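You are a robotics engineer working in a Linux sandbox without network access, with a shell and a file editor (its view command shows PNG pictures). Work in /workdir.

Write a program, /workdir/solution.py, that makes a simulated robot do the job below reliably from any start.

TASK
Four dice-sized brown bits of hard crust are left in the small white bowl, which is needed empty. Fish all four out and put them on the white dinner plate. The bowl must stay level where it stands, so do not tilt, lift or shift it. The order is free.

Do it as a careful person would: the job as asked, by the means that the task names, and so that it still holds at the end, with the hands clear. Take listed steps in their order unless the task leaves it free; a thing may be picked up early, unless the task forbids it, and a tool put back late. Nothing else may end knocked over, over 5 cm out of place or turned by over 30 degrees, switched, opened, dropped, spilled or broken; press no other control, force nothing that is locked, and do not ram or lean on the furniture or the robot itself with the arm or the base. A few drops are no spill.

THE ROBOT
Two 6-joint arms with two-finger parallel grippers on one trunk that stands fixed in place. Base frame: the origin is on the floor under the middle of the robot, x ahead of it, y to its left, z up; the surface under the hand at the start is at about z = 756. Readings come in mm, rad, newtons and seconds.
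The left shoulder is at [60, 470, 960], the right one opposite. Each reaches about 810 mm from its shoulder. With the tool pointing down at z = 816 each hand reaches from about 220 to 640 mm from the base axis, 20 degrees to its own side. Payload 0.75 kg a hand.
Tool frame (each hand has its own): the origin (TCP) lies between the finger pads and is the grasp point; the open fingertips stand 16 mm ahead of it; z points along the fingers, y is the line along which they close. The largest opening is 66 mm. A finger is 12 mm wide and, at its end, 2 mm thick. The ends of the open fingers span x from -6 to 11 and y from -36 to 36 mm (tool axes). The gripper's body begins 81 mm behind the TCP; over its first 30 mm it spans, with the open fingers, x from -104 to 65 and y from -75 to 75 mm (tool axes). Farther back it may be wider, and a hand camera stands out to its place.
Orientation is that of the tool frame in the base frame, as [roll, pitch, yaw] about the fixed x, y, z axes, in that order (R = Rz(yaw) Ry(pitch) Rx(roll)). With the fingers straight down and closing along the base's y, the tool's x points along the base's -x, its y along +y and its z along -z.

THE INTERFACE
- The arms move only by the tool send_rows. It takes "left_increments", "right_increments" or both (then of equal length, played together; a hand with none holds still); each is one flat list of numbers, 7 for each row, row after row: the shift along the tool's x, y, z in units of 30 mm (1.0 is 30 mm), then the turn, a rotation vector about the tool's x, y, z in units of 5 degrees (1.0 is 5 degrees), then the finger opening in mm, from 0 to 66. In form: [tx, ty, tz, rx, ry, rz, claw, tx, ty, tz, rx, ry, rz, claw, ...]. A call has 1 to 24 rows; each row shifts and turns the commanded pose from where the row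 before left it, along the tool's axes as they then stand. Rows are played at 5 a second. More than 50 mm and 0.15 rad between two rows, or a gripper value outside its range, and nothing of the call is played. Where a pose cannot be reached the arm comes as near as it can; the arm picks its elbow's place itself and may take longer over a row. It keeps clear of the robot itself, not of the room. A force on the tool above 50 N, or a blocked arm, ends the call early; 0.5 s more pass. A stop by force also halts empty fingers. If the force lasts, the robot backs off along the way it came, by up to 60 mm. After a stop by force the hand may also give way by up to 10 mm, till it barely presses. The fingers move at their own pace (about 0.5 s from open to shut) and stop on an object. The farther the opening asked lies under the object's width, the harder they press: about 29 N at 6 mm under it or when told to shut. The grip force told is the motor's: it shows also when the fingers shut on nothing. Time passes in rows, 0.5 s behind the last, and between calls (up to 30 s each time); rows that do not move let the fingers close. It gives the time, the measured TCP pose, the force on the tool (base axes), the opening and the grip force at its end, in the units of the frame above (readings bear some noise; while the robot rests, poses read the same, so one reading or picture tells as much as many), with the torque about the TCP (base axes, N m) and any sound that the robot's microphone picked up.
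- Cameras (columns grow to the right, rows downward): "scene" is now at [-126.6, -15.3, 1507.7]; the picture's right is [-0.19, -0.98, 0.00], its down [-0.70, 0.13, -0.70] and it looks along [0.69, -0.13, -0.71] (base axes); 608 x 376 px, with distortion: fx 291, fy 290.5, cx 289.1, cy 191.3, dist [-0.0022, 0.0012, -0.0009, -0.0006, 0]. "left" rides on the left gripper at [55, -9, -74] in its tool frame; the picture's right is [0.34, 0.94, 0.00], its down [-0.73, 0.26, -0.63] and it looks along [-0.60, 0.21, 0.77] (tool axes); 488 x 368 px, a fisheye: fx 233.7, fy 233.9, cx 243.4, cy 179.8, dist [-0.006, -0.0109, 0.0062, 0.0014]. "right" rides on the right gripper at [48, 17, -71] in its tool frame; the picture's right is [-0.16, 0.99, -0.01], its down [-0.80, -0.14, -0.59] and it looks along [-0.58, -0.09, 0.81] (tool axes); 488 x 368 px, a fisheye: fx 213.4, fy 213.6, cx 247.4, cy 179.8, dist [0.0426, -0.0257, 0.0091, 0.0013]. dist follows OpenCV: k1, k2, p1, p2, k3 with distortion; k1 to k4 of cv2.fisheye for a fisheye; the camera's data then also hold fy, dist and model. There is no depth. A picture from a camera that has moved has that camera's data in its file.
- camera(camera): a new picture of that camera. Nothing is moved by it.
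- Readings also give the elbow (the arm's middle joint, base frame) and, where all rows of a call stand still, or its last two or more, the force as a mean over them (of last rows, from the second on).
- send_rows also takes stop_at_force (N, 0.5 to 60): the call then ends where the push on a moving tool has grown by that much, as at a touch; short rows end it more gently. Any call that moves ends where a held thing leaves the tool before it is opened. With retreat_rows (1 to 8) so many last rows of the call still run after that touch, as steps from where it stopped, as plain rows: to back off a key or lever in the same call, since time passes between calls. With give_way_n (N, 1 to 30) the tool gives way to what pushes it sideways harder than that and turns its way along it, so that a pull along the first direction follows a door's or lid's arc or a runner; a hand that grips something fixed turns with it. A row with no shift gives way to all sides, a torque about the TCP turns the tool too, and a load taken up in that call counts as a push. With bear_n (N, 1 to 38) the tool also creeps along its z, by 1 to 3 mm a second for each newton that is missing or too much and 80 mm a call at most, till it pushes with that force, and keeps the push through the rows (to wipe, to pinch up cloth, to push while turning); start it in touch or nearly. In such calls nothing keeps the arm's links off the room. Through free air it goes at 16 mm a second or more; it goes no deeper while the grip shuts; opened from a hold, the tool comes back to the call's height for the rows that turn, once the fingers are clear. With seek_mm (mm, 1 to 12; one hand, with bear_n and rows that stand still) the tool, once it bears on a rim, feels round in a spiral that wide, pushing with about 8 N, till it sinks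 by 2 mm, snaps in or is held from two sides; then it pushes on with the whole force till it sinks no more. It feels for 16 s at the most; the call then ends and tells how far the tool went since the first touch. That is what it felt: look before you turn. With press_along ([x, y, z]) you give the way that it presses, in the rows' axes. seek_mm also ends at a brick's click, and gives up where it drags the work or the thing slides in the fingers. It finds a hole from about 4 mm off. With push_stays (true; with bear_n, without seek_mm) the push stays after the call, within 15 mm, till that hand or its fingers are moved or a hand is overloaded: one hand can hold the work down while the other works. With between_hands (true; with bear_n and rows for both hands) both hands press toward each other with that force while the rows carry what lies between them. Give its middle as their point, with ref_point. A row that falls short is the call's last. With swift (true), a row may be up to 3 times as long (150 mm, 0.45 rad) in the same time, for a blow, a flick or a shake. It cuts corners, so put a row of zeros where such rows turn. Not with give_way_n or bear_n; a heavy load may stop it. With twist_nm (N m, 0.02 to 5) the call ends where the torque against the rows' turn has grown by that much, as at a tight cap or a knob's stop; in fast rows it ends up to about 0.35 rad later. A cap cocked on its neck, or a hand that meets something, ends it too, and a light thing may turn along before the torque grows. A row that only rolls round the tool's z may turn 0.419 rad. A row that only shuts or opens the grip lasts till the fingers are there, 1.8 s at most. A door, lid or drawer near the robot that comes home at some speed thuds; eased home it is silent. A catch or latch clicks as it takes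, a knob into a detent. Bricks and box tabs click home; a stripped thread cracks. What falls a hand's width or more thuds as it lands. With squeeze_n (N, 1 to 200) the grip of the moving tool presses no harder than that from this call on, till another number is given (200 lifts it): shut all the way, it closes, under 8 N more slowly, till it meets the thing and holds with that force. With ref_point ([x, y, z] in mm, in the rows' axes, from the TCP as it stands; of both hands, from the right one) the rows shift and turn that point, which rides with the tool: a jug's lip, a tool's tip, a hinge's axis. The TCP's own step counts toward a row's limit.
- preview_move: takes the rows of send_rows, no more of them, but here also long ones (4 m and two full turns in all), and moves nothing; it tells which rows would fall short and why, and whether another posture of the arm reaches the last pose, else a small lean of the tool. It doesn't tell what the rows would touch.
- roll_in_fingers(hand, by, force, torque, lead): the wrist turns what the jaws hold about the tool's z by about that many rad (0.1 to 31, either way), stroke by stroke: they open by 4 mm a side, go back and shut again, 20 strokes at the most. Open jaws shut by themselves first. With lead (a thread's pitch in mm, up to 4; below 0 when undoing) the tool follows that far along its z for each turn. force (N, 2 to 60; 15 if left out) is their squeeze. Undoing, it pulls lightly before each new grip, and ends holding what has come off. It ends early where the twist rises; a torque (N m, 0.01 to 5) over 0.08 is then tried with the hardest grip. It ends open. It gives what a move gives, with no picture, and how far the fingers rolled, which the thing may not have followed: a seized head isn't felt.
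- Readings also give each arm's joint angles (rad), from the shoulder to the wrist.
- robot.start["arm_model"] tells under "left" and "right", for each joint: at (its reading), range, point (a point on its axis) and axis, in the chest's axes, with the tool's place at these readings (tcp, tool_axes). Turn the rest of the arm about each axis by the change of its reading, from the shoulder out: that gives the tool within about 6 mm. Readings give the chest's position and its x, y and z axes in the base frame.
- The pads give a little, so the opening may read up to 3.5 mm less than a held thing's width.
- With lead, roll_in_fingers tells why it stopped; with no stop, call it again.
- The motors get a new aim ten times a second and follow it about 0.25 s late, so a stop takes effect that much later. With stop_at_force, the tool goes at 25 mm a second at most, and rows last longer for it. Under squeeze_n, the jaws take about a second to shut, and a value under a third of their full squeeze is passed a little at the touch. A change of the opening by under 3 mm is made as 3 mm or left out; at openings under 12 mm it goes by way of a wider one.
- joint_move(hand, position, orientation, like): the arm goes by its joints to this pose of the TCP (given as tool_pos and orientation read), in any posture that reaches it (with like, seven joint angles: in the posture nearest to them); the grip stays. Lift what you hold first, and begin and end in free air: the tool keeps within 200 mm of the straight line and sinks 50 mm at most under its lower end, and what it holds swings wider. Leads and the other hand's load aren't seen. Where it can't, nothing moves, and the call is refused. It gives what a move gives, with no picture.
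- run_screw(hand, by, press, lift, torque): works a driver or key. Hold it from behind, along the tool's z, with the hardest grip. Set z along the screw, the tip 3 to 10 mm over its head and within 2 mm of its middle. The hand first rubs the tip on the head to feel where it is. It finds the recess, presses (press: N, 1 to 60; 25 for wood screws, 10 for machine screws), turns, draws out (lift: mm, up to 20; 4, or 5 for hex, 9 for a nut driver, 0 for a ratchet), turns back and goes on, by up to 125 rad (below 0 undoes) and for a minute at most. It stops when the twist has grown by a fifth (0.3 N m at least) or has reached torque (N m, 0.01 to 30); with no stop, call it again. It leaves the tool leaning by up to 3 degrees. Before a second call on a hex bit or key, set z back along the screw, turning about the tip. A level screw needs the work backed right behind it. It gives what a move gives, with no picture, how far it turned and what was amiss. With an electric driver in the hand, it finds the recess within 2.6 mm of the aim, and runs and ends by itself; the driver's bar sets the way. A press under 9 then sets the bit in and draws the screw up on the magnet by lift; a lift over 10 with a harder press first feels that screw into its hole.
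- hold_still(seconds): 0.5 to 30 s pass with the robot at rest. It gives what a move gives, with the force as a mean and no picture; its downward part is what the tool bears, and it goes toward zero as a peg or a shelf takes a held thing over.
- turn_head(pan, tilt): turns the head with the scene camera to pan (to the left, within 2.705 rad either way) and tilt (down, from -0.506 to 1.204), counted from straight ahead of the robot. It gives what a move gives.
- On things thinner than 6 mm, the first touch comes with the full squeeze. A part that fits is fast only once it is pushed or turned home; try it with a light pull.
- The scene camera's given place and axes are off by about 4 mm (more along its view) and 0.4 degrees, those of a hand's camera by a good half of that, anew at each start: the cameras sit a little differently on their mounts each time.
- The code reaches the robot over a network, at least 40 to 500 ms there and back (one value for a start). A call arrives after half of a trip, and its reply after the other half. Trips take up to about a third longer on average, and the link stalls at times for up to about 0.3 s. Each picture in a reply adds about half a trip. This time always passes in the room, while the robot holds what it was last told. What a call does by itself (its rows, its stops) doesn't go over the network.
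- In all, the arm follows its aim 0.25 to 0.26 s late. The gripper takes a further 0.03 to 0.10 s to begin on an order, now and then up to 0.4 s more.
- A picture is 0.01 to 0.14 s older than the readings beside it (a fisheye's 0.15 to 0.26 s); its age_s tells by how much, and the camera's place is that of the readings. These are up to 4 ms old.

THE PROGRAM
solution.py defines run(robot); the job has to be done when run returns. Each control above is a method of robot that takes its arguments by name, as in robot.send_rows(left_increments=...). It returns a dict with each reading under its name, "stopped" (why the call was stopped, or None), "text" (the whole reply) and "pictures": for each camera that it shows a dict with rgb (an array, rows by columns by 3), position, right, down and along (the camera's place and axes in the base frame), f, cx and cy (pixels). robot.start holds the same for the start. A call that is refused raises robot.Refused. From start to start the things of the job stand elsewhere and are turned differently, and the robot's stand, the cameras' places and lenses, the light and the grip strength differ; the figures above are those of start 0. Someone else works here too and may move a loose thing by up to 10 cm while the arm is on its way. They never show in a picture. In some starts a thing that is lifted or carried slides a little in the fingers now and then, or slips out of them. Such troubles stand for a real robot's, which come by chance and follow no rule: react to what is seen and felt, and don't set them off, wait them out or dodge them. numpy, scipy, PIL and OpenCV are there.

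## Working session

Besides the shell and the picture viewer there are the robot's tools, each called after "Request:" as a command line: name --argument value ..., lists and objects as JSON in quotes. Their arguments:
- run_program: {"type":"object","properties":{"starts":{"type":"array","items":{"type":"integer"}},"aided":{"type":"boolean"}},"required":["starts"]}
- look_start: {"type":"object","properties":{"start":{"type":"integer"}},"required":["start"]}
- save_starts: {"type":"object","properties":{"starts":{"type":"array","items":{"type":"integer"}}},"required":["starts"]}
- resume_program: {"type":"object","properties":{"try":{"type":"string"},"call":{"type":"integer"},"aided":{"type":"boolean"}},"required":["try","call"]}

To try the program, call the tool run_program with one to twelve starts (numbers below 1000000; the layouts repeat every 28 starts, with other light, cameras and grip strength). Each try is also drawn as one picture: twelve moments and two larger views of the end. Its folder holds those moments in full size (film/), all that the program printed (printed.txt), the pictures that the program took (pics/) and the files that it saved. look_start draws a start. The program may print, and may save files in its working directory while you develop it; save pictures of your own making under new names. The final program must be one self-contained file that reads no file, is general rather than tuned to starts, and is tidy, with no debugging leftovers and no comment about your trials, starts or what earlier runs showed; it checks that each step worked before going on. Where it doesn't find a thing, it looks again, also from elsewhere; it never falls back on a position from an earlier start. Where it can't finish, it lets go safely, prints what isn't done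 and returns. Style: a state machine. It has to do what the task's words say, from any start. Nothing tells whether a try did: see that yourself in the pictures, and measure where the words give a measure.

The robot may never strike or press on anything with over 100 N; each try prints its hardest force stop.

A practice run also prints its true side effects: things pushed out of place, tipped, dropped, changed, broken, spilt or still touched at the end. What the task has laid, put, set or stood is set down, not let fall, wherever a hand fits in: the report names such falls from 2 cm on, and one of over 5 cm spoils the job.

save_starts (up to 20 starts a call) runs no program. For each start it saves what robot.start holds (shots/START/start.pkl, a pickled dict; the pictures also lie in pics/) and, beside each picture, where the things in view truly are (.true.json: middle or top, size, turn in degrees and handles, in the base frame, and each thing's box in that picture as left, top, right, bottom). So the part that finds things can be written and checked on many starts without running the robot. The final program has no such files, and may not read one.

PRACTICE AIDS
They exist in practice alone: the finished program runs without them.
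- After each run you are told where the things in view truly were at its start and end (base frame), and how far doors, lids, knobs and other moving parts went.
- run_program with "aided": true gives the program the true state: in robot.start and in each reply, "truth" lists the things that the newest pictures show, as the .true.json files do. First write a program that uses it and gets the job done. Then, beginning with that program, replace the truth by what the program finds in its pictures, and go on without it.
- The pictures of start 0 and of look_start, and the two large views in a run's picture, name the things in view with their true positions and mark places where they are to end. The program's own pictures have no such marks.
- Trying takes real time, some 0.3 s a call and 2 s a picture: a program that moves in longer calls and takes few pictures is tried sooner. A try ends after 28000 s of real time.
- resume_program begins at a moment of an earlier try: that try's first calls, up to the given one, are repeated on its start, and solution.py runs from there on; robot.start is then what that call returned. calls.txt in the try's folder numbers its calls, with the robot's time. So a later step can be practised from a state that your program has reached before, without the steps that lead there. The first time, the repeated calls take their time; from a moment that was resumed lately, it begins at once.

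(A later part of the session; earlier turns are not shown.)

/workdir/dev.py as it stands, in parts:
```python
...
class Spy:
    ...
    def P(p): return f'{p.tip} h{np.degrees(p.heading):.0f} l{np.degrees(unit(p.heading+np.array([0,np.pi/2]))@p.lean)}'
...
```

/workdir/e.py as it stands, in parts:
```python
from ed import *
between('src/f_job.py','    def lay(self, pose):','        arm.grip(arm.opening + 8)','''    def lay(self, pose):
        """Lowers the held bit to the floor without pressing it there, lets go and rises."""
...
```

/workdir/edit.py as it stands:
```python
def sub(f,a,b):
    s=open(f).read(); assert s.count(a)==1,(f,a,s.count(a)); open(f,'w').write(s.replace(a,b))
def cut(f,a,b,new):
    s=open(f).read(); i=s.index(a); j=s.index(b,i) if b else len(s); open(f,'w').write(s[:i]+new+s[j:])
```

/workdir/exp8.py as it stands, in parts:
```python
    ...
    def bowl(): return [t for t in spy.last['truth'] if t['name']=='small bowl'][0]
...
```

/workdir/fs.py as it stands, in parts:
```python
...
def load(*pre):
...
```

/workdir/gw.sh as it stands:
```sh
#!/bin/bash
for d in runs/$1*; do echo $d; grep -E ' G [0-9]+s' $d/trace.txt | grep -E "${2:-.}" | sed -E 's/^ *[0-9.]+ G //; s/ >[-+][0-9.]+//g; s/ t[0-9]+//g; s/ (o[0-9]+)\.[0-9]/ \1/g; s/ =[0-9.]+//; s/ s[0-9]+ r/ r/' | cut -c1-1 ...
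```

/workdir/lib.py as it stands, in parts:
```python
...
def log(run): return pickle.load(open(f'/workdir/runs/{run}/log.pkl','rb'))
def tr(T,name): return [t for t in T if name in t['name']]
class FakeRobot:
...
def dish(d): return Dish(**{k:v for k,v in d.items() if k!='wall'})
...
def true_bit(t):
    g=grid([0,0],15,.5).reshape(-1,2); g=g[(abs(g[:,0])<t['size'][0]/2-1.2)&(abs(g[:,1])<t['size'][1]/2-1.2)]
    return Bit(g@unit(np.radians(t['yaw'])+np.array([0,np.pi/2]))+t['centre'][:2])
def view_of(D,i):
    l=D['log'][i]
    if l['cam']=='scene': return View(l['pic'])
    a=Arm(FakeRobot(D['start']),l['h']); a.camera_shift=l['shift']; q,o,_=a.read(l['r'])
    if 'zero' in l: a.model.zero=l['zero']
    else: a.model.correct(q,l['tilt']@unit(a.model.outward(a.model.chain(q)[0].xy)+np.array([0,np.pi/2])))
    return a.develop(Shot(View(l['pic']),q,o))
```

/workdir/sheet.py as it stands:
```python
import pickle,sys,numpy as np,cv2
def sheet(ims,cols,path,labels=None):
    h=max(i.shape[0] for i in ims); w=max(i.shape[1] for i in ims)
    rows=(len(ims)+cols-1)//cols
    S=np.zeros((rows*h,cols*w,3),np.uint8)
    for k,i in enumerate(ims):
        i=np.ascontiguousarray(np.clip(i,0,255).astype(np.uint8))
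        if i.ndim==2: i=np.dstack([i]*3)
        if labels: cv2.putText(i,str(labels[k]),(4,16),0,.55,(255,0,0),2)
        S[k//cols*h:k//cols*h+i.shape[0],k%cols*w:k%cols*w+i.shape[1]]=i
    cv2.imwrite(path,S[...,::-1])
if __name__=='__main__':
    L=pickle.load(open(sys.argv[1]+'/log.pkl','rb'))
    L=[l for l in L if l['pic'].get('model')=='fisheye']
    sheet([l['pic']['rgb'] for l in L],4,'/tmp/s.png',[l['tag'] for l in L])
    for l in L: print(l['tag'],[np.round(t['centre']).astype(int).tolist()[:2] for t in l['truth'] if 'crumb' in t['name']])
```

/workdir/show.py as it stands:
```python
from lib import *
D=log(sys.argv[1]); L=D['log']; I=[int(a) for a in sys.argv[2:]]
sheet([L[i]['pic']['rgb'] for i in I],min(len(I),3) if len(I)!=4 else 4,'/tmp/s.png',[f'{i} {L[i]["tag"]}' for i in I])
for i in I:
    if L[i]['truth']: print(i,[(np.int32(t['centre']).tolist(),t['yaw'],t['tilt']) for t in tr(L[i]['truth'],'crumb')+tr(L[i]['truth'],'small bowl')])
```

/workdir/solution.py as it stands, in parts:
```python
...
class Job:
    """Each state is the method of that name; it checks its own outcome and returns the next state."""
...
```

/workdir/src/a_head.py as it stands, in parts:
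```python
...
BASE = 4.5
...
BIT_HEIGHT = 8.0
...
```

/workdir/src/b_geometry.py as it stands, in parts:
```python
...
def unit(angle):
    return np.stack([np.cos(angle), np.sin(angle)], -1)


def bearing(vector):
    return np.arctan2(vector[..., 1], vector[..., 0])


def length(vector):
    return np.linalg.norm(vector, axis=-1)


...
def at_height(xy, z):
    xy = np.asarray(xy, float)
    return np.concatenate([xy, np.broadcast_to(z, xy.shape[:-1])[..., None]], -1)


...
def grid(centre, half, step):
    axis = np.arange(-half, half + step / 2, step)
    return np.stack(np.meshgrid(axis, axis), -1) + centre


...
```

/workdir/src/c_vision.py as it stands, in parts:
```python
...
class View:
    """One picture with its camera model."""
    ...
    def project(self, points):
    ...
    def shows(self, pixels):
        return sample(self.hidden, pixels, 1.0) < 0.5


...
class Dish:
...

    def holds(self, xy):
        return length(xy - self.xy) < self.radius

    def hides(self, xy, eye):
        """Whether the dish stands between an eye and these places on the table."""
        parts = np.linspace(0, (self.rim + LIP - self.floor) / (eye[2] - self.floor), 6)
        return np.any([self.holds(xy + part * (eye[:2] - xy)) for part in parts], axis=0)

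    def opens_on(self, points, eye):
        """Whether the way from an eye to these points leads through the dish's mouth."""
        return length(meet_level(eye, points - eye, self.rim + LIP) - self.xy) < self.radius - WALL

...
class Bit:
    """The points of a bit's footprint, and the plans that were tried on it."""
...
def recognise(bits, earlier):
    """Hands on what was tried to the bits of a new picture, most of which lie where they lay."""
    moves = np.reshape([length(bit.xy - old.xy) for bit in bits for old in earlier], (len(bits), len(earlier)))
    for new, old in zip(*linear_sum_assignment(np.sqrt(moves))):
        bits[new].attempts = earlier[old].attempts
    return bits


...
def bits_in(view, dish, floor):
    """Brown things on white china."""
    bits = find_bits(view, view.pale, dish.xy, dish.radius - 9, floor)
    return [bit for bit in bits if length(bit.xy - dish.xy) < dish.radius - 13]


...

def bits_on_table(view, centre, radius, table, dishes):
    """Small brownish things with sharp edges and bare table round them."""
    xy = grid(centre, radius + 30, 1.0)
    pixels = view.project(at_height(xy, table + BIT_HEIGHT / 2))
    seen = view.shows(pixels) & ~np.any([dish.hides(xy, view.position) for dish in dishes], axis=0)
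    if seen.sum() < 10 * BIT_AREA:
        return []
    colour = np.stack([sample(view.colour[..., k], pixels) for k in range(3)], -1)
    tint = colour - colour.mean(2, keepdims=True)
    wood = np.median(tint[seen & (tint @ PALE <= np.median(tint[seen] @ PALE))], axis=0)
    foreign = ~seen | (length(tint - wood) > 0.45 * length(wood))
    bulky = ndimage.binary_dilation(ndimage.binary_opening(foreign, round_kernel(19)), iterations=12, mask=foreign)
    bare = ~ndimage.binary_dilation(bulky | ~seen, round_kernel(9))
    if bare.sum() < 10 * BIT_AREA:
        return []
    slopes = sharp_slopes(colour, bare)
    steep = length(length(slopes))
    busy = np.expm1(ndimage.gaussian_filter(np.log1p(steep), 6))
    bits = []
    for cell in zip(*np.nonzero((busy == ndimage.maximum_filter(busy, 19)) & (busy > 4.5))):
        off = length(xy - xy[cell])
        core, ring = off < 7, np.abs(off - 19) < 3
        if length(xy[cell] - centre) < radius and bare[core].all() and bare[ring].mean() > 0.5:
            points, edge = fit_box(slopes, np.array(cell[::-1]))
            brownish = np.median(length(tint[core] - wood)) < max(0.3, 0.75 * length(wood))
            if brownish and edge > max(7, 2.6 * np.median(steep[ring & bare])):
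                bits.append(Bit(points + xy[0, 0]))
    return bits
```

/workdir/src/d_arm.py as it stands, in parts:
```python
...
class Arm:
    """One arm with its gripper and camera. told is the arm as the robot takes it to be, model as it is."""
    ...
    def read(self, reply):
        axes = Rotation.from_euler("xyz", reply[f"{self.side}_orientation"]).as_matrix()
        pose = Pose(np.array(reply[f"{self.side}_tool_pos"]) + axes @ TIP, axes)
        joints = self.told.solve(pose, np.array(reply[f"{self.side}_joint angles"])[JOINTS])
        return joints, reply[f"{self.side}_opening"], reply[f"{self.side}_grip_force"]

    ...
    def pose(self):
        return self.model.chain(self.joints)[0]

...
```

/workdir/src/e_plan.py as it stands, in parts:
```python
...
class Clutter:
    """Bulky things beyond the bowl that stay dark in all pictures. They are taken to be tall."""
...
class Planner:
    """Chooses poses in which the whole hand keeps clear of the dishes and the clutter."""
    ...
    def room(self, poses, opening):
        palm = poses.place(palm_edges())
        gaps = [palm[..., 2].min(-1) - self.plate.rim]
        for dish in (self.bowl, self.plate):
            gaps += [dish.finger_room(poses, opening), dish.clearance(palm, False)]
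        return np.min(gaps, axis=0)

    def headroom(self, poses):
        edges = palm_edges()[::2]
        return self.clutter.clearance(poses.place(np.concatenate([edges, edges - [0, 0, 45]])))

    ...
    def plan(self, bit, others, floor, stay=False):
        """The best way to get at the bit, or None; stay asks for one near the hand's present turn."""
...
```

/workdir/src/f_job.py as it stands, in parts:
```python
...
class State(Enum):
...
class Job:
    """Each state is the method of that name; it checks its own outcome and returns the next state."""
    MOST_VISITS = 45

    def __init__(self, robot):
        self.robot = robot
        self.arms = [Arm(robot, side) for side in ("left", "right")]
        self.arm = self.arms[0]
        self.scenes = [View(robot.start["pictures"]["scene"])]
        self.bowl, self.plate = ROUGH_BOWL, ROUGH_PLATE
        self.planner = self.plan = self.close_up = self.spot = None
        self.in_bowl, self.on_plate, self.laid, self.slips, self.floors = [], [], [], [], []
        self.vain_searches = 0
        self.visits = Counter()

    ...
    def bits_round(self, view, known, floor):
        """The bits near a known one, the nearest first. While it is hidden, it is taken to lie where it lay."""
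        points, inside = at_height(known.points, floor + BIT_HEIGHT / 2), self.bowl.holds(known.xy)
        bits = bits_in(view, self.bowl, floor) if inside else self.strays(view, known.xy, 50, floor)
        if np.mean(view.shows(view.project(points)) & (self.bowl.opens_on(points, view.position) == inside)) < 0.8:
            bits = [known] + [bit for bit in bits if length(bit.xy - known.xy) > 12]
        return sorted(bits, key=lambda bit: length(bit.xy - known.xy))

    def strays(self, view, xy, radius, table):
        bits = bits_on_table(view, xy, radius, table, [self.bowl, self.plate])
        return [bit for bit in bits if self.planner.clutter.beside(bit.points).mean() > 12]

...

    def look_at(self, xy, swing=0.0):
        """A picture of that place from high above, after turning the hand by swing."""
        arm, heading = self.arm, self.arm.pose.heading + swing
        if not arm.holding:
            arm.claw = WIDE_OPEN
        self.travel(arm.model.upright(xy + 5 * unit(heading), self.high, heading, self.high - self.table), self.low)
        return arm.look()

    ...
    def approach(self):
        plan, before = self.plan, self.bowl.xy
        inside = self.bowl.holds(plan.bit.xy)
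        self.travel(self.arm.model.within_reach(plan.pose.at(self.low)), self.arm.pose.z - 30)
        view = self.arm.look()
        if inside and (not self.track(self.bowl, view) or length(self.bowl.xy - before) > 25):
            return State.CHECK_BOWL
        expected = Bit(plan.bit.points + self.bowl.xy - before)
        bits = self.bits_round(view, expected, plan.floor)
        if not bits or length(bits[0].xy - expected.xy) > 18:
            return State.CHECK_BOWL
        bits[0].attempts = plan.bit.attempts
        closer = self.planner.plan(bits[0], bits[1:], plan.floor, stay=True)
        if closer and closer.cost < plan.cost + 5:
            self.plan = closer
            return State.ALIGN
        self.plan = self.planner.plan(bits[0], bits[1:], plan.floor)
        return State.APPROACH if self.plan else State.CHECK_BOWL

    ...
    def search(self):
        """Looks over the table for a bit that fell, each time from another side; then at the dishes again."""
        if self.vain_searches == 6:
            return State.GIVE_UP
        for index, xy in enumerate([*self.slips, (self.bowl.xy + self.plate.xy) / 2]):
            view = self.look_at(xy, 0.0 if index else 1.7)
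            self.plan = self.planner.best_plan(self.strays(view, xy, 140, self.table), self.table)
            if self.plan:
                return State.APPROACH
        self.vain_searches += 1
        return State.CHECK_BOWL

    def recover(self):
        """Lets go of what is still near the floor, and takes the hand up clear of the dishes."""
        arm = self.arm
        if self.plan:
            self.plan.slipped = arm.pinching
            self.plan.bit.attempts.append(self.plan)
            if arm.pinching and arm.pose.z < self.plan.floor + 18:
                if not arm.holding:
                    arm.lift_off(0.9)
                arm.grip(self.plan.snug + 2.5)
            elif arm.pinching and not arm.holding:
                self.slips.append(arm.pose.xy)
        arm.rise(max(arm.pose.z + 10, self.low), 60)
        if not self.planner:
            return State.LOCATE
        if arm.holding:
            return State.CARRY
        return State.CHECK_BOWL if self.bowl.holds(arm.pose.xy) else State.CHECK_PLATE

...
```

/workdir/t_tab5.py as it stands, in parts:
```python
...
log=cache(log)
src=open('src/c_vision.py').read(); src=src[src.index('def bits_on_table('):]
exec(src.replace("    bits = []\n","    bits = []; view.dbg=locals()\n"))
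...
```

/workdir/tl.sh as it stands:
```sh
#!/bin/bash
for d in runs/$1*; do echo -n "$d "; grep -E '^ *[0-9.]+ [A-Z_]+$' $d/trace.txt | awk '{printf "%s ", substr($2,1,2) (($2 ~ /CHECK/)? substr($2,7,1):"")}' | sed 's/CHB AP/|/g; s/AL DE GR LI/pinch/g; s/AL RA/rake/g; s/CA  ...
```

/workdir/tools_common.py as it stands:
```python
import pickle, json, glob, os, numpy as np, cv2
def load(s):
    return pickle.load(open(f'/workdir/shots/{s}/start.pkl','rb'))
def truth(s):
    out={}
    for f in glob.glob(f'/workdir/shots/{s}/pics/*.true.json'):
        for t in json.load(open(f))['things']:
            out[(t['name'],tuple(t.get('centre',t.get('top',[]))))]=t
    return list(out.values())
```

```bash
cd /workdir && cat src/*.py > solution.py; grep -vE '^ *[0-9.]+ +(g |grip|move)' runs/068_start37/trace.txt | sed -n '/SEARCH/,$p' | head -26 | cut -c1-150; grep -E ' G [0-9]+s' runs/068_start37/trace.txt | grep -v raked | tail -4 | cut -c1-190;  grep -B3 '!!' runs/068_start37/trace.txt | cut -c1-140 | tail -8; python - <<'EOF'
from lib import *
D=log('068_start37'); L=D['log']; I=[i for i,l in enumerate(L) if l['tag']=='SEARCH']; print(I)
import os; os.system(f'python show.py 068_start37 {I[0]} {I[0]+1} {I[2]+1}')
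EOF
```

```text
1028.8 SEARCH
1042.4    pic 183 left
1042.4    plan [246.8 756.9] [246.9 757.2 758.7] h66 l[-2.9  0. ] o28 a86 room 40.2 head 138 $0.6
1042.4 APPROACH
1051.1    pic 184 left
1051.1 CHECK_BOWL
1053.9    pic 185 left
1053.9    dish [408.5 736.9] R68.7 q1.00
1053.9    bits
1053.9 CHECK_PLATE
1056.6    pic 186 left
1056.6    dish [477.  962.9] R93.1 q1.00
1056.6    bits [439.3 939.2]:156 [449.6 936.3]:156 [457.6 927.4]:156
1056.6 SEARCH
1062.2    pic 187 left
1064.3    pic 188 left
1064.3    plan [275.5 733.8] [275.5 734.2 758.7] h83 l[-2.9  0. ] o28 a87 room 24.3 head 156 $0.5
1064.3 APPROACH
1070.8    pic 189 left
1070.8 CHECK_BOWL
1073.4    pic 190 left
1073.4    dish [408.2 736.8] R68.6 q1.00
1073.4    bits
1073.4 CHECK_PLATE
1076.2    pic 191 left
1076.2    dish [476.8 962.7] R93.1 q1.00
 663.2 G 638s l-3,-3 w13/26 R7 c18x12 a-12 r14 $11 f-0 e1,-0 ^+2.4 >+2.2 o15.8 v+0.1 >+0.1 o9.6 g5(1) ^+4.2 o9.6 g5 =9.6 ok B1
 778.9 G 753s l-3,-3 w18/31 R5 c21x12 a-86 r14 $15 f-0 e-1,0(1) ^+1.4(1) >+1.3 o21.8 v-0.2 >-0.0 o17.8 g6(1) ^+6.4 o17.2 g4 =17.2 ok B1
 948.8 G 925s l-3,0 w15/28 R9 c18x11 a81 r7 $1 f+0 e-0,1 ^+1.8(1) >+1.6 o17.8 v+0.1 >-0.1 o16.8 g3(1) ^+2.9 o16.8 g3(1) =16.8 ok B1
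1009.7 G 982s l0,3 w20/33 R6 c21x13 a-68 r13 $27 f-0 e-2,0 ^+2.5 >+2.4 o22.4 v+0.1 >-0.1 o20.5 g2(1) ^+5.4 o20.5 g2 =20.5 ok B1
 948.8 CARRY
 953.0    move [434.3 846.9 833.8] h-154 l[0. 0.] err [  2.4  -1.2 -18.4] F [-14.4, -15.1, 0.9] o 16.8
 955.1    !! stopped in row 6 (left hand): the held thing left the tool; the commanded pose is now the measured one {}
--
1009.7 G 982s l0,3 w20/33 R6 c21x13 a-68 r13 $27 f-0 e-2,0 ^+2.5 >+2.4 o22.4 v+0.1 >-0.1 o20.5 g2(1) ^+5.4 o20.5 g2 =20.5 ok B1
1009.7 CARRY
1016.9    move [405.1 854.9 833.8] h-156 l[0. 0.] err [  2.4   1.9 -20.8] F [-12.0, -14.8, 1.0] o 20.5
1018.9    !! stopped in row 5 (left hand): the held thing left the tool; the commanded pose is now the measured one {}
183 [([463, 919, 769], -31.0, 123), ([446, 931, 769], -70.0, 0), ([419, 811, 765], -48.0, 76), ([460, 933, 768], 158.0, 136), ([411, 733, 788], 149.0, 0)]
184 [([411, 733, 788], 149.0, 0)]
189 [([411, 733, 788], 149.0, 0)]
[183, 187, 188, 192, 196, 200, 204, 208, 212, 216, 220, 224, 228, 233, 234]
```

View /tmp/s.png

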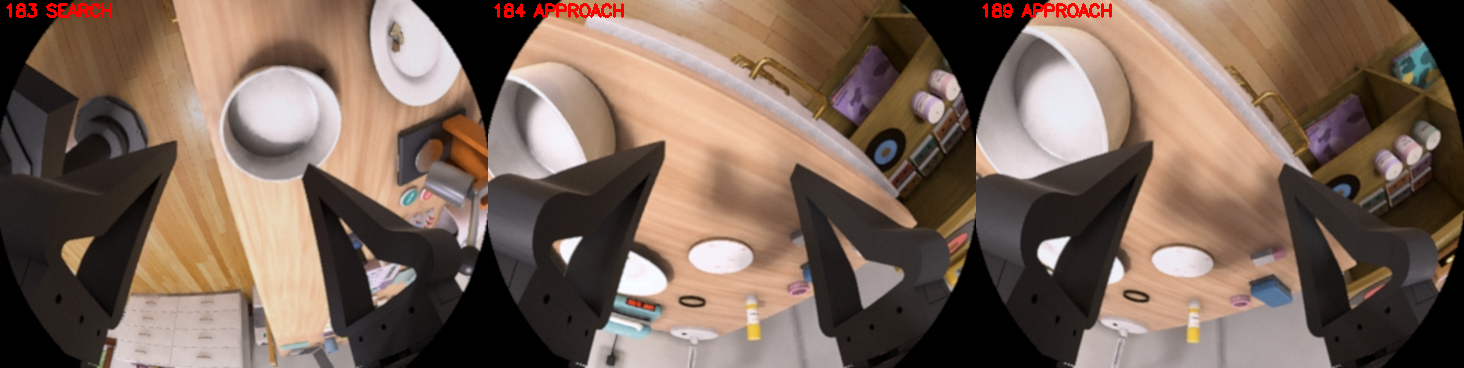

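```bash
cd /workdir && grep -A2 '!!' runs/068_start37/trace.txt | grep -v RECOVER| cut -c1-120; python - <<'EOF'
from lib import *
D=log('068_start37'); J=[j for j in D['J'] if j[0]=='left']; a=Arm(FakeRobot(D['start']),'left'); l=D['log'][150]; a.model.zero=l['zero']; print(l['plate'],l['bowl'])
print(tr(l['truth'],'dinner plate'))
EOF
grep -n "left the tool" runs/068_start37/calls.txt | cut -c1-260; grep -c "CARRY was" runs/0[456]*/printed.txt | grep -v ':0'
```

```text
 320.2    !! stopped in row 1 (left hand): the held thing left the tool; the commanded pose is now the measured one {}
 320.2 G 300s l-9,3 w19/32 R6 c21x12 a85 r14 $6 f+0 e0,0 ^+2.0(1) >+2.4 o22.8 v+0.0 >-0.1 o18.2 g5(1) =9.9(5) FAIL B4
--
 667.3    !! stopped in row 6 (left hand): the held thing left the tool; the commanded pose is now the measured one {}
 668.5    move [445.2 937.  833.8] h-155 l[5.7 2.7] err [ 1.2  1.3 14.6] F [9.0, 10.7, -5.0] o 4.6
--
 787.3    !! stopped in row 9 (left hand): the held thing left the tool; the commanded pose is now the measured one {}
 788.6    move [409.1 835.3 841.5] h159 l[0.1 0. ] err [ 0.8  0.6 10.9] F [-0.8, -1.6, -8.4] o 11.9
--
 955.1    !! stopped in row 6 (left hand): the held thing left the tool; the commanded pose is now the measured one {}
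 956.3    move [465.2 951.  833.8] h-151 l[11.7  4.5] err [ 0.7  0.5 17.4] F [-0.3, 1.1, -8.1] o 11.2
--
1018.9    !! stopped in row 5 (left hand): the held thing left the tool; the commanded pose is now the measured one {}
1020.2    move [464.6 943.2 833.8] h-156 l[11.4  5.1] err [-0.5 -1.  13.6] F [9.8, 11.1, -5.3] o 9.6
{'xy': array([476.1, 962. ]), 'radius': np.float64(95.28700062212245), 'rim': np.float64(782.4714044439786), 'floor': np.float64(762.9714044439786), 'side': 0.0, 'quality': np.float64(0.8666666666666667)} {'xy': array([411.4, 742.5]), 'radius': np.float64(68.67020028677267), 'rim': np.float64(811.8024367380691), 'floor': np.float64(762.9714044439786), 'side': 0.0, 'quality': np.float64(1.0)}
[{'name': 'dinner plate', 'centre': [482.0, 957.0, 771.0], 'size': [185.0, 182.0, 24.0], 'yaw': 143.0, 'tilt': 0, 'foot_top_z': [760.0, 783.0]}]
runs/042_start34/printed.txt:1
runs/042_start36/printed.txt:1
runs/051_start42/printed.txt:1
runs/051_start46/printed.txt:1
runs/053_start48/printed.txt:1
runs/057_start56/printed.txt:1
runs/065_start37/printed.txt:1
runs/067_start31/printed.txt:1
runs/067_start37/printed.txt:1
runs/068_start37/printed.txt:4
runs/068_start43/printed.txt:1
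```

```bash
cd /workdir; cat mk_tab.py; echo ---; ls -t t_tab*.py | head -3; cat $(ls -t t_tab*.py | head -1); python - <<'EOF'
from lib import *
D=log('068_start37'); L=D['log']; ims=[]; lab=[]
for i in (183,187,188,192,196,200):
    v=view_of(D,i); xy=grid(np.array([350,790.]),130,1.0); px=v.project(at_height(xy,762.5))
    ims.append(cv2.remap(np.asarray(L[i]['pic']['rgb']),np.float32(px[...,0]),np.float32(px[...,1]),cv2.INTER_CUBIC)[::-1].copy()); lab.append(f'{i} {np.int32(v.position[:2])}')
sheet(ims,6,'/tmp/s.png',lab)
EOF
```

```text
from lib import *
# cases: view, true crumbs (xy, yaw) in the program's frame, table height
out=[]
for run in sorted(glob.glob('runs/029*'))+sorted(glob.glob('runs/03*')):
    try: D=log(run[5:])
    except Exception: continue
    L=D['log']; I=[i for i,l in enumerate(L) if l['tag']=='SEARCH']
    if not I or not L[I[0]]['truth']: continue
    for i in range(I[0],len(L)):
        l=L[i]
        if l['tag'] not in('SEARCH','APPROACH','ALIGN'): continue
        tb=[t for m in L[:i+1] for t in tr(m['truth'],'small bowl')][-1]
        b=dish(l['bowl']); p=dish(l['plate']); C=[t for t in tr(l['truth'],'crumb') if t['foot_top_z'][0]<tb['foot_top_z'][0]+2.5]
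        if C: out.append(dict(name=f"{run[14:]}.{i}{l['tag'][:2]}",run=run[5:],i=i,tag=l['tag'],z=b.floor-BASE,bowl=vars(b),plate=vars(p),C=[(np.array(t['centre'][:2])+b.xy-tb['centre'][:2],np.radians(t['yaw'])) for t in C]))
pickle.dump(out,open('tabcases.pkl','wb')); print(len(out),sum(len(o['C']) for o in out))
---
t_tab2.py
t_tab.py
t_tab5.py
from lib import *
ims=[];lab=[];n=0
for run in sorted(glob.glob('runs/02[3-8]*')):
    try: D=log(run[5:])
    except Exception: continue
    L=D['log']; I=[i for i,l in enumerate(L) if l['tag']=='CHECK_BOWL'][:2]+[i for i,l in enumerate(L) if l['tag']=='CHECK_PLATE'][:2]
    for i in I:
        v=view_of(D,i); b=dish(L[i]['bowl']); p=dish(L[i]['plate']); z=b.floor-BASE; cen=(b.xy+p.xy)/2; n+=1
        for x in bits_on_table(v,cen,190,z,[b,p]):
            if b.holds(x.xy) or p.holds(x.xy): continue
            px=v.project(at_height(grid(x.xy,30,.6),z+4)); ims.append(np.uint8(np.clip(np.stack([np.exp(sample(v.colour[...,j],px))-8 for j in range(3)],-1),0,255))); lab.append(f'{run[14:]} {i} r{length(x.xy-cen):.0f}')
print(n,len(ims))
sheet(ims[:56],14,'/tmp/s.png',lab[:56])
```

View /tmp/s.png

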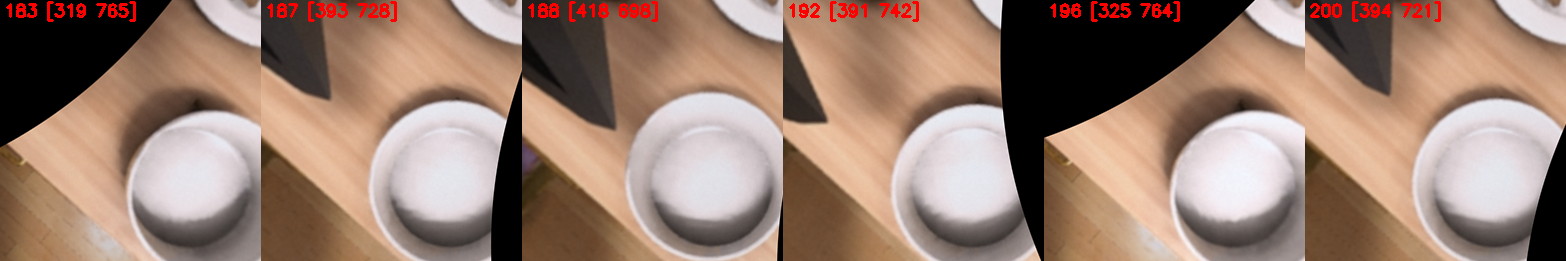

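```bash
cd /workdir && python - <<'EOF'
from edit import *
f='src/f_job.py'
cut(f,'    def look_at(','        if not arm.holding:\n            arm.claw = WIDE','''    def look_at(self, xy, heading=None):
        """A picture of that place from high above, by default with the hand turned as it is."""
        arm, heading = self.arm, self.arm.pose.heading if heading is None else heading
''')
cut(f,'        if self.vain_searches == 6:','    def recover','''        rounds = self.visits[State.SEARCH] - 1
        if rounds >= self.MOST_SEARCHES:
            return State.GIVE_UP
        places = [xy for xy in self.slips if not self.plate.holds(xy)][-2:] + [(self.bowl.xy + self.plate.xy) / 2]
        for xy in places + [self.bowl.xy] * (rounds > 2):
            view = self.look_at(xy, bearing(self.bowl.xy - self.plate.xy) + 2.4 * rounds)
            bits = sorted(self.strays(view, xy, 140, self.table), key=lambda bit: length(bit.xy - xy))
            for index, bit in enumerate(bits):
                self.plan = self.planner.plan(bit, bits[:index] + bits[index + 1:], self.table)
                if self.plan:
                    return State.APPROACH
        return State.CHECK_BOWL

''')
sub(f,"        self.vain_searches = 0\n","")
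sub(f,"    MOST_VISITS = 45\n","    MOST_VISITS = 45\n    MOST_SEARCHES = 10\n")
EOF
cat > t_tab6.py <<'EOF'
from lib import *
import inspect
src=open('src/c_vision.py').read(); src=src[src.index('def bits_on_table'):]
src=src.replace("bare[core].all() and bare[ring].mean() > 0.5","bare[core].mean() > 0.6 and bare[ring].mean() > 0.4").replace("bits.append(Bit(points + xy[0, 0]))","sv=np.linalg.svd(slopes[off<14].reshape(-1,2),compute_uv=False); bits.append((Bit(points + xy[0, 0]),sv[1]/sv[0],edge,bare[core].mean(),bare[ring].mean()))")
exec(src)
T=[];F=[];miss=0; last=None
for c in pickle.load(open('tabcases.pkl','rb')):
    if c['run']!=last: D=log(c['run']); last=c['run']
    v=view_of(D,c['i']); cen=c['C'][0][0]
    B=bits_on_table(v,cen,140 if c['tag']=='SEARCH' else 50,c['z'],[dish(c['bowl']),dish(c['plate'])])
    for b,*r in B: (T if min(length(b.xy-x) for x,_ in c['C'])<14 else F).append(r)
    miss+=not any(length(b[0].xy-cen)<14 for b in B)
n=0
for run in ['068_start37','068_start31','067_start31','067_start37','068_start34','068_start43','068_start41','051_start40','051_start42','051_start44','051_start46','051_start47']:
    D=log(run); L=D['log']
    for i in [i for i,l in enumerate(L) if l['tag']=='SEARCH'][:8]+[i for i,l in enumerate(L) if l['tag']=='CHECK_BOWL'][:3]+[i for i,l in enumerate(L) if l['tag']=='CHECK_PLATE'][-2:]:
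        b,p=dish(L[i]['bowl']),dish(L[i]['plate']); n+=1
        for x,*r in bits_on_table(view_of(D,i),p.xy if 'PLATE' in L[i]['tag'] else b.xy,140,b.floor-BASE,[b,p]):
            (T if any(length(x.xy-t['centre'][:2])<14 for t in tr(L[i]['truth'],'crumb')) else F).append(r)
np.set_printoptions(precision=2)
T=np.array(T);F=np.array(F); print(len(T),'miss',miss,n); print(np.percentile(T,[0,2,10,50],axis=0)); print(len(F)); print(F[np.argsort(F[:,0])].T)
EOF
python t_tab6.py
```

```text
211 miss 6 68
[[ 0.41  7.8   0.97  0.42]
 [ 0.46  9.24  1.    0.61]
 [ 0.58 11.5   1.    0.7 ]
 [ 0.73 15.99  1.    1.  ]]
45
[[ 0.06  0.08  0.08  0.08  0.08  0.09  0.09  0.1   0.1   0.1   0.11  0.11  0.12  0.13  0.13  0.14  0.14  0.14  0.14  0.14  0.14  0.15  0.16  0.17  0.17  0.17  0.2   0.2   0.21  0.23  0.24  0.24
   0.27  0.29  0.31  0.31  0.32  0.36  0.52  0.57  0.59  0.63  0.73  0.78  0.83]
 [13.49 11.13 11.89  8.37  8.66  9.21 14.06 21.25  9.37 20.1   9.46  7.23  9.11  8.88  9.04 14.56  9.63  8.06 11.64  9.3  19.93  7.85 11.64  7.79  9.02  9.32 14.76  7.69 10.06  7.92  9.87  9.54
  10.03  7.87 22.21 25.49 22.02  9.51 21.57  9.88 13.37 10.26  7.67 11.31 10.18]
 [ 1.    1.    1.    1.    1.    1.    1.    0.94  1.    0.86  1.    1.    1.    0.97  0.99  1.    0.98  1.    1.    1.    1.    1.    1.    1.    1.    0.99  1.    1.    1.    1.    1.    1.
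   1.    1.    1.    1.    1.    1.    1.    1.    1.    0.98  1.    1.    1.  ]
 [ 1.    1.    0.9   0.64  1.    1.    0.63  0.49  1.    0.43  0.83  0.83  0.81  0.61  0.6   0.61  0.48  0.61  0.89  0.49  0.84  0.46  0.81  0.56  0.86  0.6   0.42  0.52  1.    0.6   0.78  0.63
   0.52  0.64  0.82  0.81  0.91  0.64  0.77  0.69  0.44  0.41  0.96  0.61  0.74]]
```

```bash
cd /workdir && python - <<'EOF'
from edit import *
f='src/c_vision.py'
sub(f,"bare[core].all() and bare[ring].mean() > 0.5:","bare[core].mean() > 0.6 and bare[ring].mean() > 0.4:")
sub(f,"""            if brownish and edge > max(7, 2.6 * np.median(steep[ring & bare])):
""","""            across, along = np.linalg.svd(slopes[off < 14].reshape(-1, 2), compute_uv=False)
            if brownish and along > 0.37 * across and edge > max(7, 2.6 * np.median(steep[ring & bare])):
""")
sub(f,'''"""Small brownish things with sharp edges and bare table round them."""''','''"""Small brownish things with sharp edges in more than one direction and bare table round them."""''')
EOF
cat src/*.py dev.py > solution.py; awk '$0 ~ /102[0-9]\./' runs/068_start37/calls.txt | cut -c1-80 | head -5; head -3 runs/068_start37/calls.txt | cut -c1-100
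```

```text
965 1020.2 s send_rows
966 1021.6 s send_rows
967 1021.8 s camera
968 1023.6 s send_rows
969 1025.2 s send_rows
1 0.1 s camera
2 2.9 s send_rows
3 6.7 s send_rows
```

Request:
resume_program --try "068_start37" --call 966 --aided true

```text
start 37: the program ran to its end; ended at 1280 s after 124 calls; force stops 0; side effects: none; picture: runs/069_start37/film.png
truly, at the start (base frame, mm): dinner plate middle [482.0, 957.0, 771.0], turned 143.0 degrees; crumb of crust middle [396.0, 767.0, 767.0], turned 138.0 degrees; small bowl middle [411.0, 738.0, 788.0], turned 154.0 degrees
truly, at the end (base frame, mm): crumb of crust middle [463.0, 919.0, 769.0], turned -31.0 degrees; dinner plate middle [482.0, 957.0, 771.0], turned 143.0 degrees; crumb of crust middle [446.0, 931.0, 769.0], turned -70.0 degrees; crumb of crust middle [419.0, 811.0, 765.0], turned -48.0 degrees; crumb of crust middle [460.0, 933.0, 768.0], turned 158.0 degrees; small bowl middle [411.0, 733.0, 788.0], turned 149.0 degrees; badge press lever middle [648.0, 860.0, 877.0], turned to -0.0 degrees (shut 0.0, open 21.0); blank coaster middle [303.0, 965.0, 763.0], turned 96.0 degrees; heat press start button middle [586.0, 1080.0, 777.0], slid to -0.0 (shut 0.0, open 2.0); badge press middle [667.0, 899.0, 830.0], turned -26.0 degrees; gold bangle middle [408.0, 1140.0, 764.0], turned -40.0 degrees; glue stick cap middle [280.0, 1144.0, 836.0], turned -40.0 degrees; glue stick middle [280.0, 1144.0, 797.0], turned -40.0 degrees; heat press platen middle [619.0, 1189.0, 818.0], turned to -0.0 degrees (shut 0.0, open 80.0); eraser middle [179.0, 934.0, 765.0], turned 30.0 degrees; heat press middle [617.0, 1187.0, 790.0], turned -40.0 degrees
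truly, parts that move: badge press lever turns from 0 (shut) to 21 (open) degrees: -0 at the start, -0 to -0 on the way, -0 at the end; desk top drawer slides from 0 (shut) to 447 (open) mm: 28.4 at the start, 28.4 to 28.4 on the way, 28.4 at the end; heat press platen turns from 0 (shut) to 80 (open) degrees: -0 at the start, -0 to -0 on the way, -0 at the end; heat press start button slides from 0 (shut) to 2 (open) mm: -0 at the start, -0 to -0 on the way, -0 at the end
Not done: 3 of the 4 bits were last seen on the plate, 0 in the bowl.
LOCA1 SEAR11 APPR10 bowl 0
```

```bash
cd /workdir && cat src/*.py > solution.py; ./tl.sh 069; ./gw.sh 069
```

```text
runs/069_start37 LO SU CHB CHP SE AP CHB CHP SE AP CHB CHP SE AP CHB CHP SE AP CHB CHP SE AP CHB CHP SE AP CHB CHP SE AP CHB CHP SE AP CHB CHP SE AP CHB CHP SE AP CHB CHP SE GI WI 
runs/069_start37
```

```bash
cd /workdir; grep -vE '^ *[0-9.]+ +(g |grip|move|dish|bits)' runs/069_start37/trace.txt | sed -n '/SEARCH/,$p' | head -16 | cut -c1-150; python - <<'EOF'
from lib import *
D=log('069_start37'); L=D['log']; I=[i for i,l in enumerate(L) if l['tag']=='APPROACH']; print(I)
import os; os.system(f'python show.py 069_start37 {I[0]-1} {I[0]} {I[2]} >/dev/null')
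EOF
```

```text
1046.6 SEARCH
1054.7    pic 10 left
1054.7    plan [415.3 815.9] [412.7 814.8 768.3] h83 l[ 11.5 -20.1] o32 a67 room 3.2 head -20 $121.5
1054.7 APPROACH
1068.9    pic 11 left
1068.9 CHECK_BOWL
1071.7    pic 12 left
1071.7 CHECK_PLATE
1074.4    pic 13 left
1074.4 SEARCH
1078.3    pic 14 left
1078.3    plan [417.1 816.4] [414.  815.2 767.5] h80 l[ 14.3 -22.9] o23 a0 room 3.9 head -18 $105.6
1078.3 APPROACH
1086.5    pic 15 left
1086.5 CHECK_BOWL
1089.5    pic 16 left
[11, 15, 19, 23, 27, 31, 35, 39, 43, 47]
```

View /tmp/s.png

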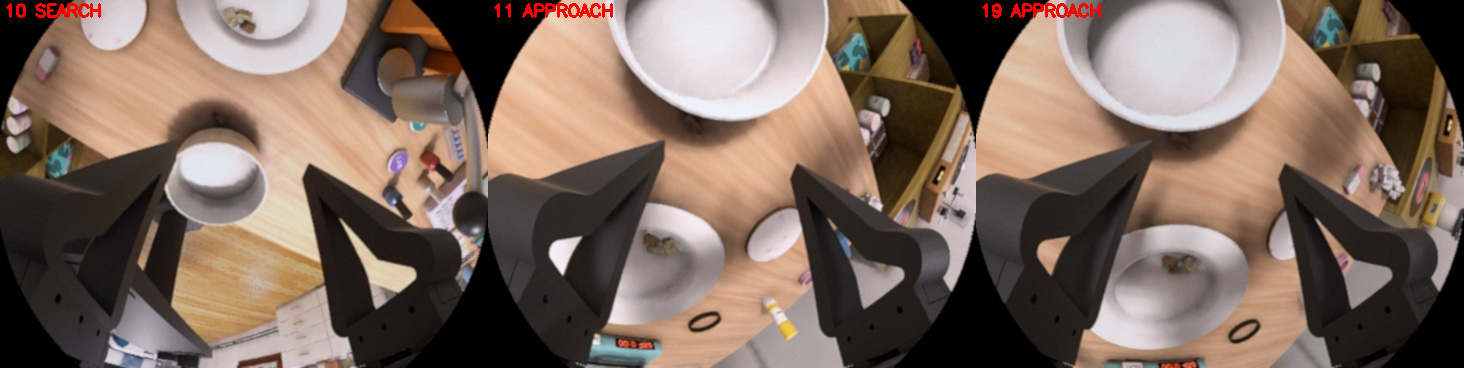

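```bash
cd /workdir && python - <<'EOF'
from edit import *
f='src/f_job.py'
cut(f,'        points, inside = at_height(known.points','            bits = [known] +','''        points, eye = at_height(known.points, floor + BIT_HEIGHT / 2), view.position
        if self.bowl.holds(known.xy):
            bits, clear = bits_in(view, self.bowl, floor), self.bowl.opens_on(points, eye)
        else:
            bits = self.strays(view, known.xy, 50, floor)
            clear = ~self.bowl.hides(known.points, eye, 12) & ~self.plate.hides(known.points, eye, 12)
        if np.mean(clear & view.shows(view.project(points))) < 0.8:
''')
sub(f,'''        inside = self.bowl.holds(plan.bit.xy)
        self.travel''','''        by_bowl = self.bowl.holds(plan.bit.xy, 30)
        self.travel''')
sub(f,"if inside and (not self.track","if by_bowl and (not self.track")
f='src/c_vision.py'
sub(f,'''    def holds(self, xy):
        return length(xy - self.xy) < self.radius

    def hides(self, xy, eye):''','''    def holds(self, xy, margin=0.0):
        return length(xy - self.xy) < self.radius + margin

    def hides(self, xy, eye, margin=0.0):''')
sub(f,"self.holds(xy + part * (eye[:2] - xy))","self.holds(xy + part * (eye[:2] - xy), margin)")
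EOF
python - <<'EOF'
from lib import *
for run in ('068_start37','069_start37'):
    D=log(run); L=D['log']
    views=[View(D['start']['pictures']['scene'])]+[View(l['pic']) for l in L[:10] if l['cam']=='scene']
    i=[k for k,l in enumerate(L) if l['tag']=='SEARCH'][0]
    l=L[i]; b,p=dish(l['bowl']),dish(l['plate']); C=Clutter(views,b,p,b.floor-BASE)
    a=Arm(FakeRobot(D['start']),l['h']); a.joints=a.read(l['r'])[0]; a.model.zero=l['zero']; P=Planner(a,b,p,C)
    for r in (76,79,82,86):
        bit=true_bit(dict(size=[21,11],yaw=-48,centre=b.xy+r*unit(np.radians(84))))
        g=P.plan(bit,[],b.floor-BASE)
        print(run,r,g and f"h{np.degrees(g.pose.heading):.0f} o{g.opening:.0f} l{np.degrees(unit(g.pose.heading+np.array([0,np.pi/2]))@g.pose.lean)} room {P.room(g.pose,g.opening):.1f} head {P.headroom(g.pose):.0f} ${g.cost:.1f}")
EOF
```

```text
068_start37 76 h-94 o33 l[-22.9   0. ] room 1.4 head 33 $18.1
068_start37 79 h-94 o33 l[-22.9   0. ] room 4.3 head 33 $10.0
068_start37 82 h-84 o31 l[-22.9   0. ] room 4.3 head 41 $6.7
068_start37 86 h-74 o29 l[-25.8   0. ] room 5.0 head 43 $4.5
069_start37 76 None
069_start37 79 h83 o33 l[ 11.5 -20.1] room 2.3 head -20 $123.5
069_start37 82 h-97 o33 l[-17.2  14.3] room 2.9 head -20 $101.5
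069_start37 86 h-87 o32 l[-14.3  14.3] room 3.1 head -20 $96.4
```

```bash
cd /workdir && python - <<'EOF'
from lib import *
import base64,zlib
p=dict(log('068_start37')['start']['pictures']['scene']); jpg=cv2.imencode('.jpg',np.asarray(p.pop('rgb')))[1].tobytes()
p={k:(np.asarray(v).tolist()) for k,v in p.items()}
open('first37.py','w').write(f'''
import base64
_init=Job.__init__
def init(s,robot):
    _init(s,robot); s.scenes=[View(dict({p!r},rgb=cv2.imdecode(np.frombuffer(base64.b64decode({base64.b64encode(jpg)!r}),np.uint8),1)))]
Job.__init__=init
''')
EOF
cat src/*.py first37.py dev.py > solution.py
```

```text
(no output)
```

Request:
resume_program --try "068_start37" --call 966 --aided true

```text
start 37: the program ran to its end; ended at 1260 s after 203 calls; force stops 0; side effects: none; picture: runs/070_start37/film.png
truly, at the start (base frame, mm): dinner plate middle [482.0, 957.0, 771.0], turned 143.0 degrees; crumb of crust middle [396.0, 767.0, 767.0], turned 138.0 degrees; small bowl middle [411.0, 738.0, 788.0], turned 154.0 degrees
truly, at the end (base frame, mm): crumb of crust middle [463.0, 919.0, 769.0], turned -31.0 degrees; dinner plate middle [482.0, 957.0, 771.0], turned 143.0 degrees; crumb of crust middle [446.0, 931.0, 769.0], turned -70.0 degrees; crumb of crust middle [494.0, 945.0, 769.0], turned -101.0 degrees; crumb of crust middle [460.0, 933.0, 768.0], turned 158.0 degrees; small bowl middle [411.0, 731.0, 788.0], turned 149.0 degrees; badge press lever middle [648.0, 860.0, 877.0], turned to -0.0 degrees (shut 0.0, open 21.0); blank coaster middle [303.0, 965.0, 763.0], turned 96.0 degrees; badge press middle [667.0, 899.0, 830.0], turned -26.0 degrees; heat press start button middle [586.0, 1080.0, 777.0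], slid to -0.0 (shut 0.0, open 2.0); gold bangle middle [408.0, 1140.0, 764.0], turned -40.0 degrees; glue stick cap middle [280.0, 1144.0, 836.0], turned -40.0 degrees; glue stick middle [280.0, 1144.0, 797.0], turned -40.0 degrees; silver ring middle [721.0, 1000.0, 763.0], turned -40.0 degrees; eraser middle [179.0, 934.0, 765.0], turned 30.0 degrees; heat press platen middle [619.0, 1189.0, 818.0], turned to -0.0 degrees (shut 0.0, open 80.0)
truly, parts that move: badge press lever turns from 0 (shut) to 21 (open) degrees: -0 at the start, -0 to -0 on the way, -0 at the end; heat press start button slides from 0 (shut) to 2 (open) mm: -0 at the start, -0 to -0 on the way, -0 at the end; heat press platen turns from 0 (shut) to 80 (open) degrees: -0 at the start, -0 to -0 on the way, -0 at the end; desk top drawer slides from 0 (shut) to 447 (open) mm: 28.4 at the start, 28.4 to 28.4 on the way, 28.4 at the end
LIFT was interrupted: stopped in row 1 (left hand): the held thing left the tool; the commanded pose is now the measured one
RECOVER was interrupted: stopped in row 1 (left hand): the held thing left the tool; the commanded pose is now the measured one
LOCA1 SEAR4 APPR4 GRAS4 SET_1 bowl 2
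```

```bash
cd /workdir && cat src/*.py > solution.py; ./tl.sh 070; ./gw.sh 070
```

```text
runs/070_start37 LO SU CHB CHP SE AP AL DE GR RE CHP SE AP AL DE GR RE CHP SE AP pinch RE RE CHP SE AP pinch LAID WI 
runs/070_start37
1064s l-23,0 w16/29 R4 c21x12 a-44 r79 $8 f+1 e-1,0 ^+1.6 o19 v-0.4 o11 g3 FAIL B0
1108s l17,0 w17/30 R6 r86 $9 f+1 e1,-1 ^+1.2 o20 v+0.1 o11 g1 FAIL B0
1162s l-23,0 w11/24 R7 c21x12 a-10 r84 $1 f+1 e1,-1 ^+1.1 o13 v+0.3 o10 g4 FAIL B0
1208s l-23,0 w12/25 R6 c21x12 a5 r84 $1 f+1 e1,-1 ^+1.4 ^+2.2 ^+1.2 o14 v+0.1 o11 g3 ^+5.5 o11 g3 ok B0
```

```bash
cd /workdir && python - <<'EOF'
from edit import *
f='src/f_job.py'
sub(f,'''            for index, bit in enumerate(bits):
                self.plan = self.planner.plan(bit, bits[:index] + bits[index + 1:], self.table)
                if self.plan:
''','''            for index, bit in enumerate(recognise(bits, self.fallen)):
                self.plan = self.planner.plan(bit, bits[:index] + bits[index + 1:], self.table)
                if self.plan:
                    self.fallen = [bit]
''')
sub(f,'''        self.in_bowl, self.on_plate, self.laid, self.slips, self.floors = [], [], [], [], []
''','''        self.in_bowl, self.on_plate, self.fallen = [], [], []
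        self.laid, self.slips, self.floors = [], [], []
''')
EOF
cat > t_cramp.py <<'EOF'
from lib import *
from multiprocessing import Pool
import os
if len(sys.argv)>1: exec(''.join(open(f).read() for f in sorted(glob.glob(sys.argv[1]+'/*.py'))))
def job(run):
    D=log(run); L=D['log']
    views=[View(D['start']['pictures']['scene'])]+[View(l['pic']) for l in L[:10] if l['cam']=='scene']
    i=[k for k,l in enumerate(L) if l['tag']=='CHECK_BOWL'][0]
    l=L[i]; b,p=dish(L[i+1]['bowl']),dish(l['plate']); C=Clutter(views,b,p,b.floor-BASE)
    a=Arm(FakeRobot(D['start']),l['h']); a.joints=a.read(l['r'])[0]; a.model.zero=l['zero']
    P=Planner(a,b,p,C); out=[]
    for r in (32,40,46):
        row=[]
        for ang in range(-90,61,30):
            bit=true_bit(dict(size=[20,11],yaw=ang+90,centre=b.xy+r*unit(np.radians(ang))))
            g=P.plan(bit,[],b.floor)
            row.append('    --' if not g else '%s%2.0f%+3.0f'%('p' if g.stroke is None else 'r',g.cost,min(P.headroom(g.pose),99)))
        out.append(' '.join(row))
    return f'{int(run.split("start")[1])%28:2d} '+' | '.join(out)
if __name__=='__main__':
    R={}
    for r in sorted(os.listdir('runs')):
        if '040'<=r[:3]<='052' and os.path.exists(f'runs/{r}/log.pkl'): R[int(r.split('start')[1])%28]=r
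    for o in Pool(2).map(job,[R[k] for k in (10,13,19,16)]): print(o)
EOF
python t_cramp.py; echo old; python t_cramp.py old/src_065
```

```text
10 r12+24 p19+20 p19+26 r13+24 r 9+33 r 6+36 | p18+27 p29+20 p25+18 p19+22 r20+19 r10+33 | p30+19 p53+20 p47+21 p30+20 p40+24 r15+33
13 p 5+38 p 5+37 p 8+25 p 8+31 p 7+41 p 5+39 | r 7+52 r11+37 p13+32 p13+32 p11+42 r 6+49 | r12+52 r18+28 p16+35 p16+35 p15+44 r14+52
19 r 6+79 r 6+47 r 7+39 p 9+55 p 9+52 r 6+50 | r 7+73 r 7+40 r10+30 p14+66 r12+29 r12+51 | r14+74 r14+39 r18+21 p21+62 p21+63 r18+53
16 r 6+70 r 6+45 r 7+39 r 7+42 r 6+43 r 6+45 | r11+74 r11+40 r15+33 r12+35 r12+38 r12+40 | r16+68 r16+42 r21+22 r17+35 r17+38 r16+40
old
10 r10+27 r11+21 r12+22 r10+24 r12+28 r10+31 | r14+18 r17+19 r17+20 r15+21 r21+27 r16+23 | r23+19 r28+18 r31+18 r25+20 p35+20 r26+22
13 p 5+38 p 5+37 r 7+36 r 7+37 r 6+45 p 5+39 | r 7+43 r 7+40 r 9+28 r 9+29 r 9+28 r 8+43 | r11+43 r11+37 r14+23 r14+29 p15+44 r12+45
19 r 6+73 r 6+65 r 6+59 r 6+55 r 6+52 r 6+36 | r 9+79 r 8+70 r 8+54 r 8+61 r 8+54 r 9+37 | r15+74 r15+66 r15+63 r15+60 r15+56 r16+29
16 r 6+73 r 6+53 r 6+61 r 6+57 r 6+57 r 7+40 | r 9+72 r 9+64 r 9+61 r 9+57 r 9+57 r11+30 | r17+72 r17+54 r17+53 r17+55 r17+56 r18+29
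```

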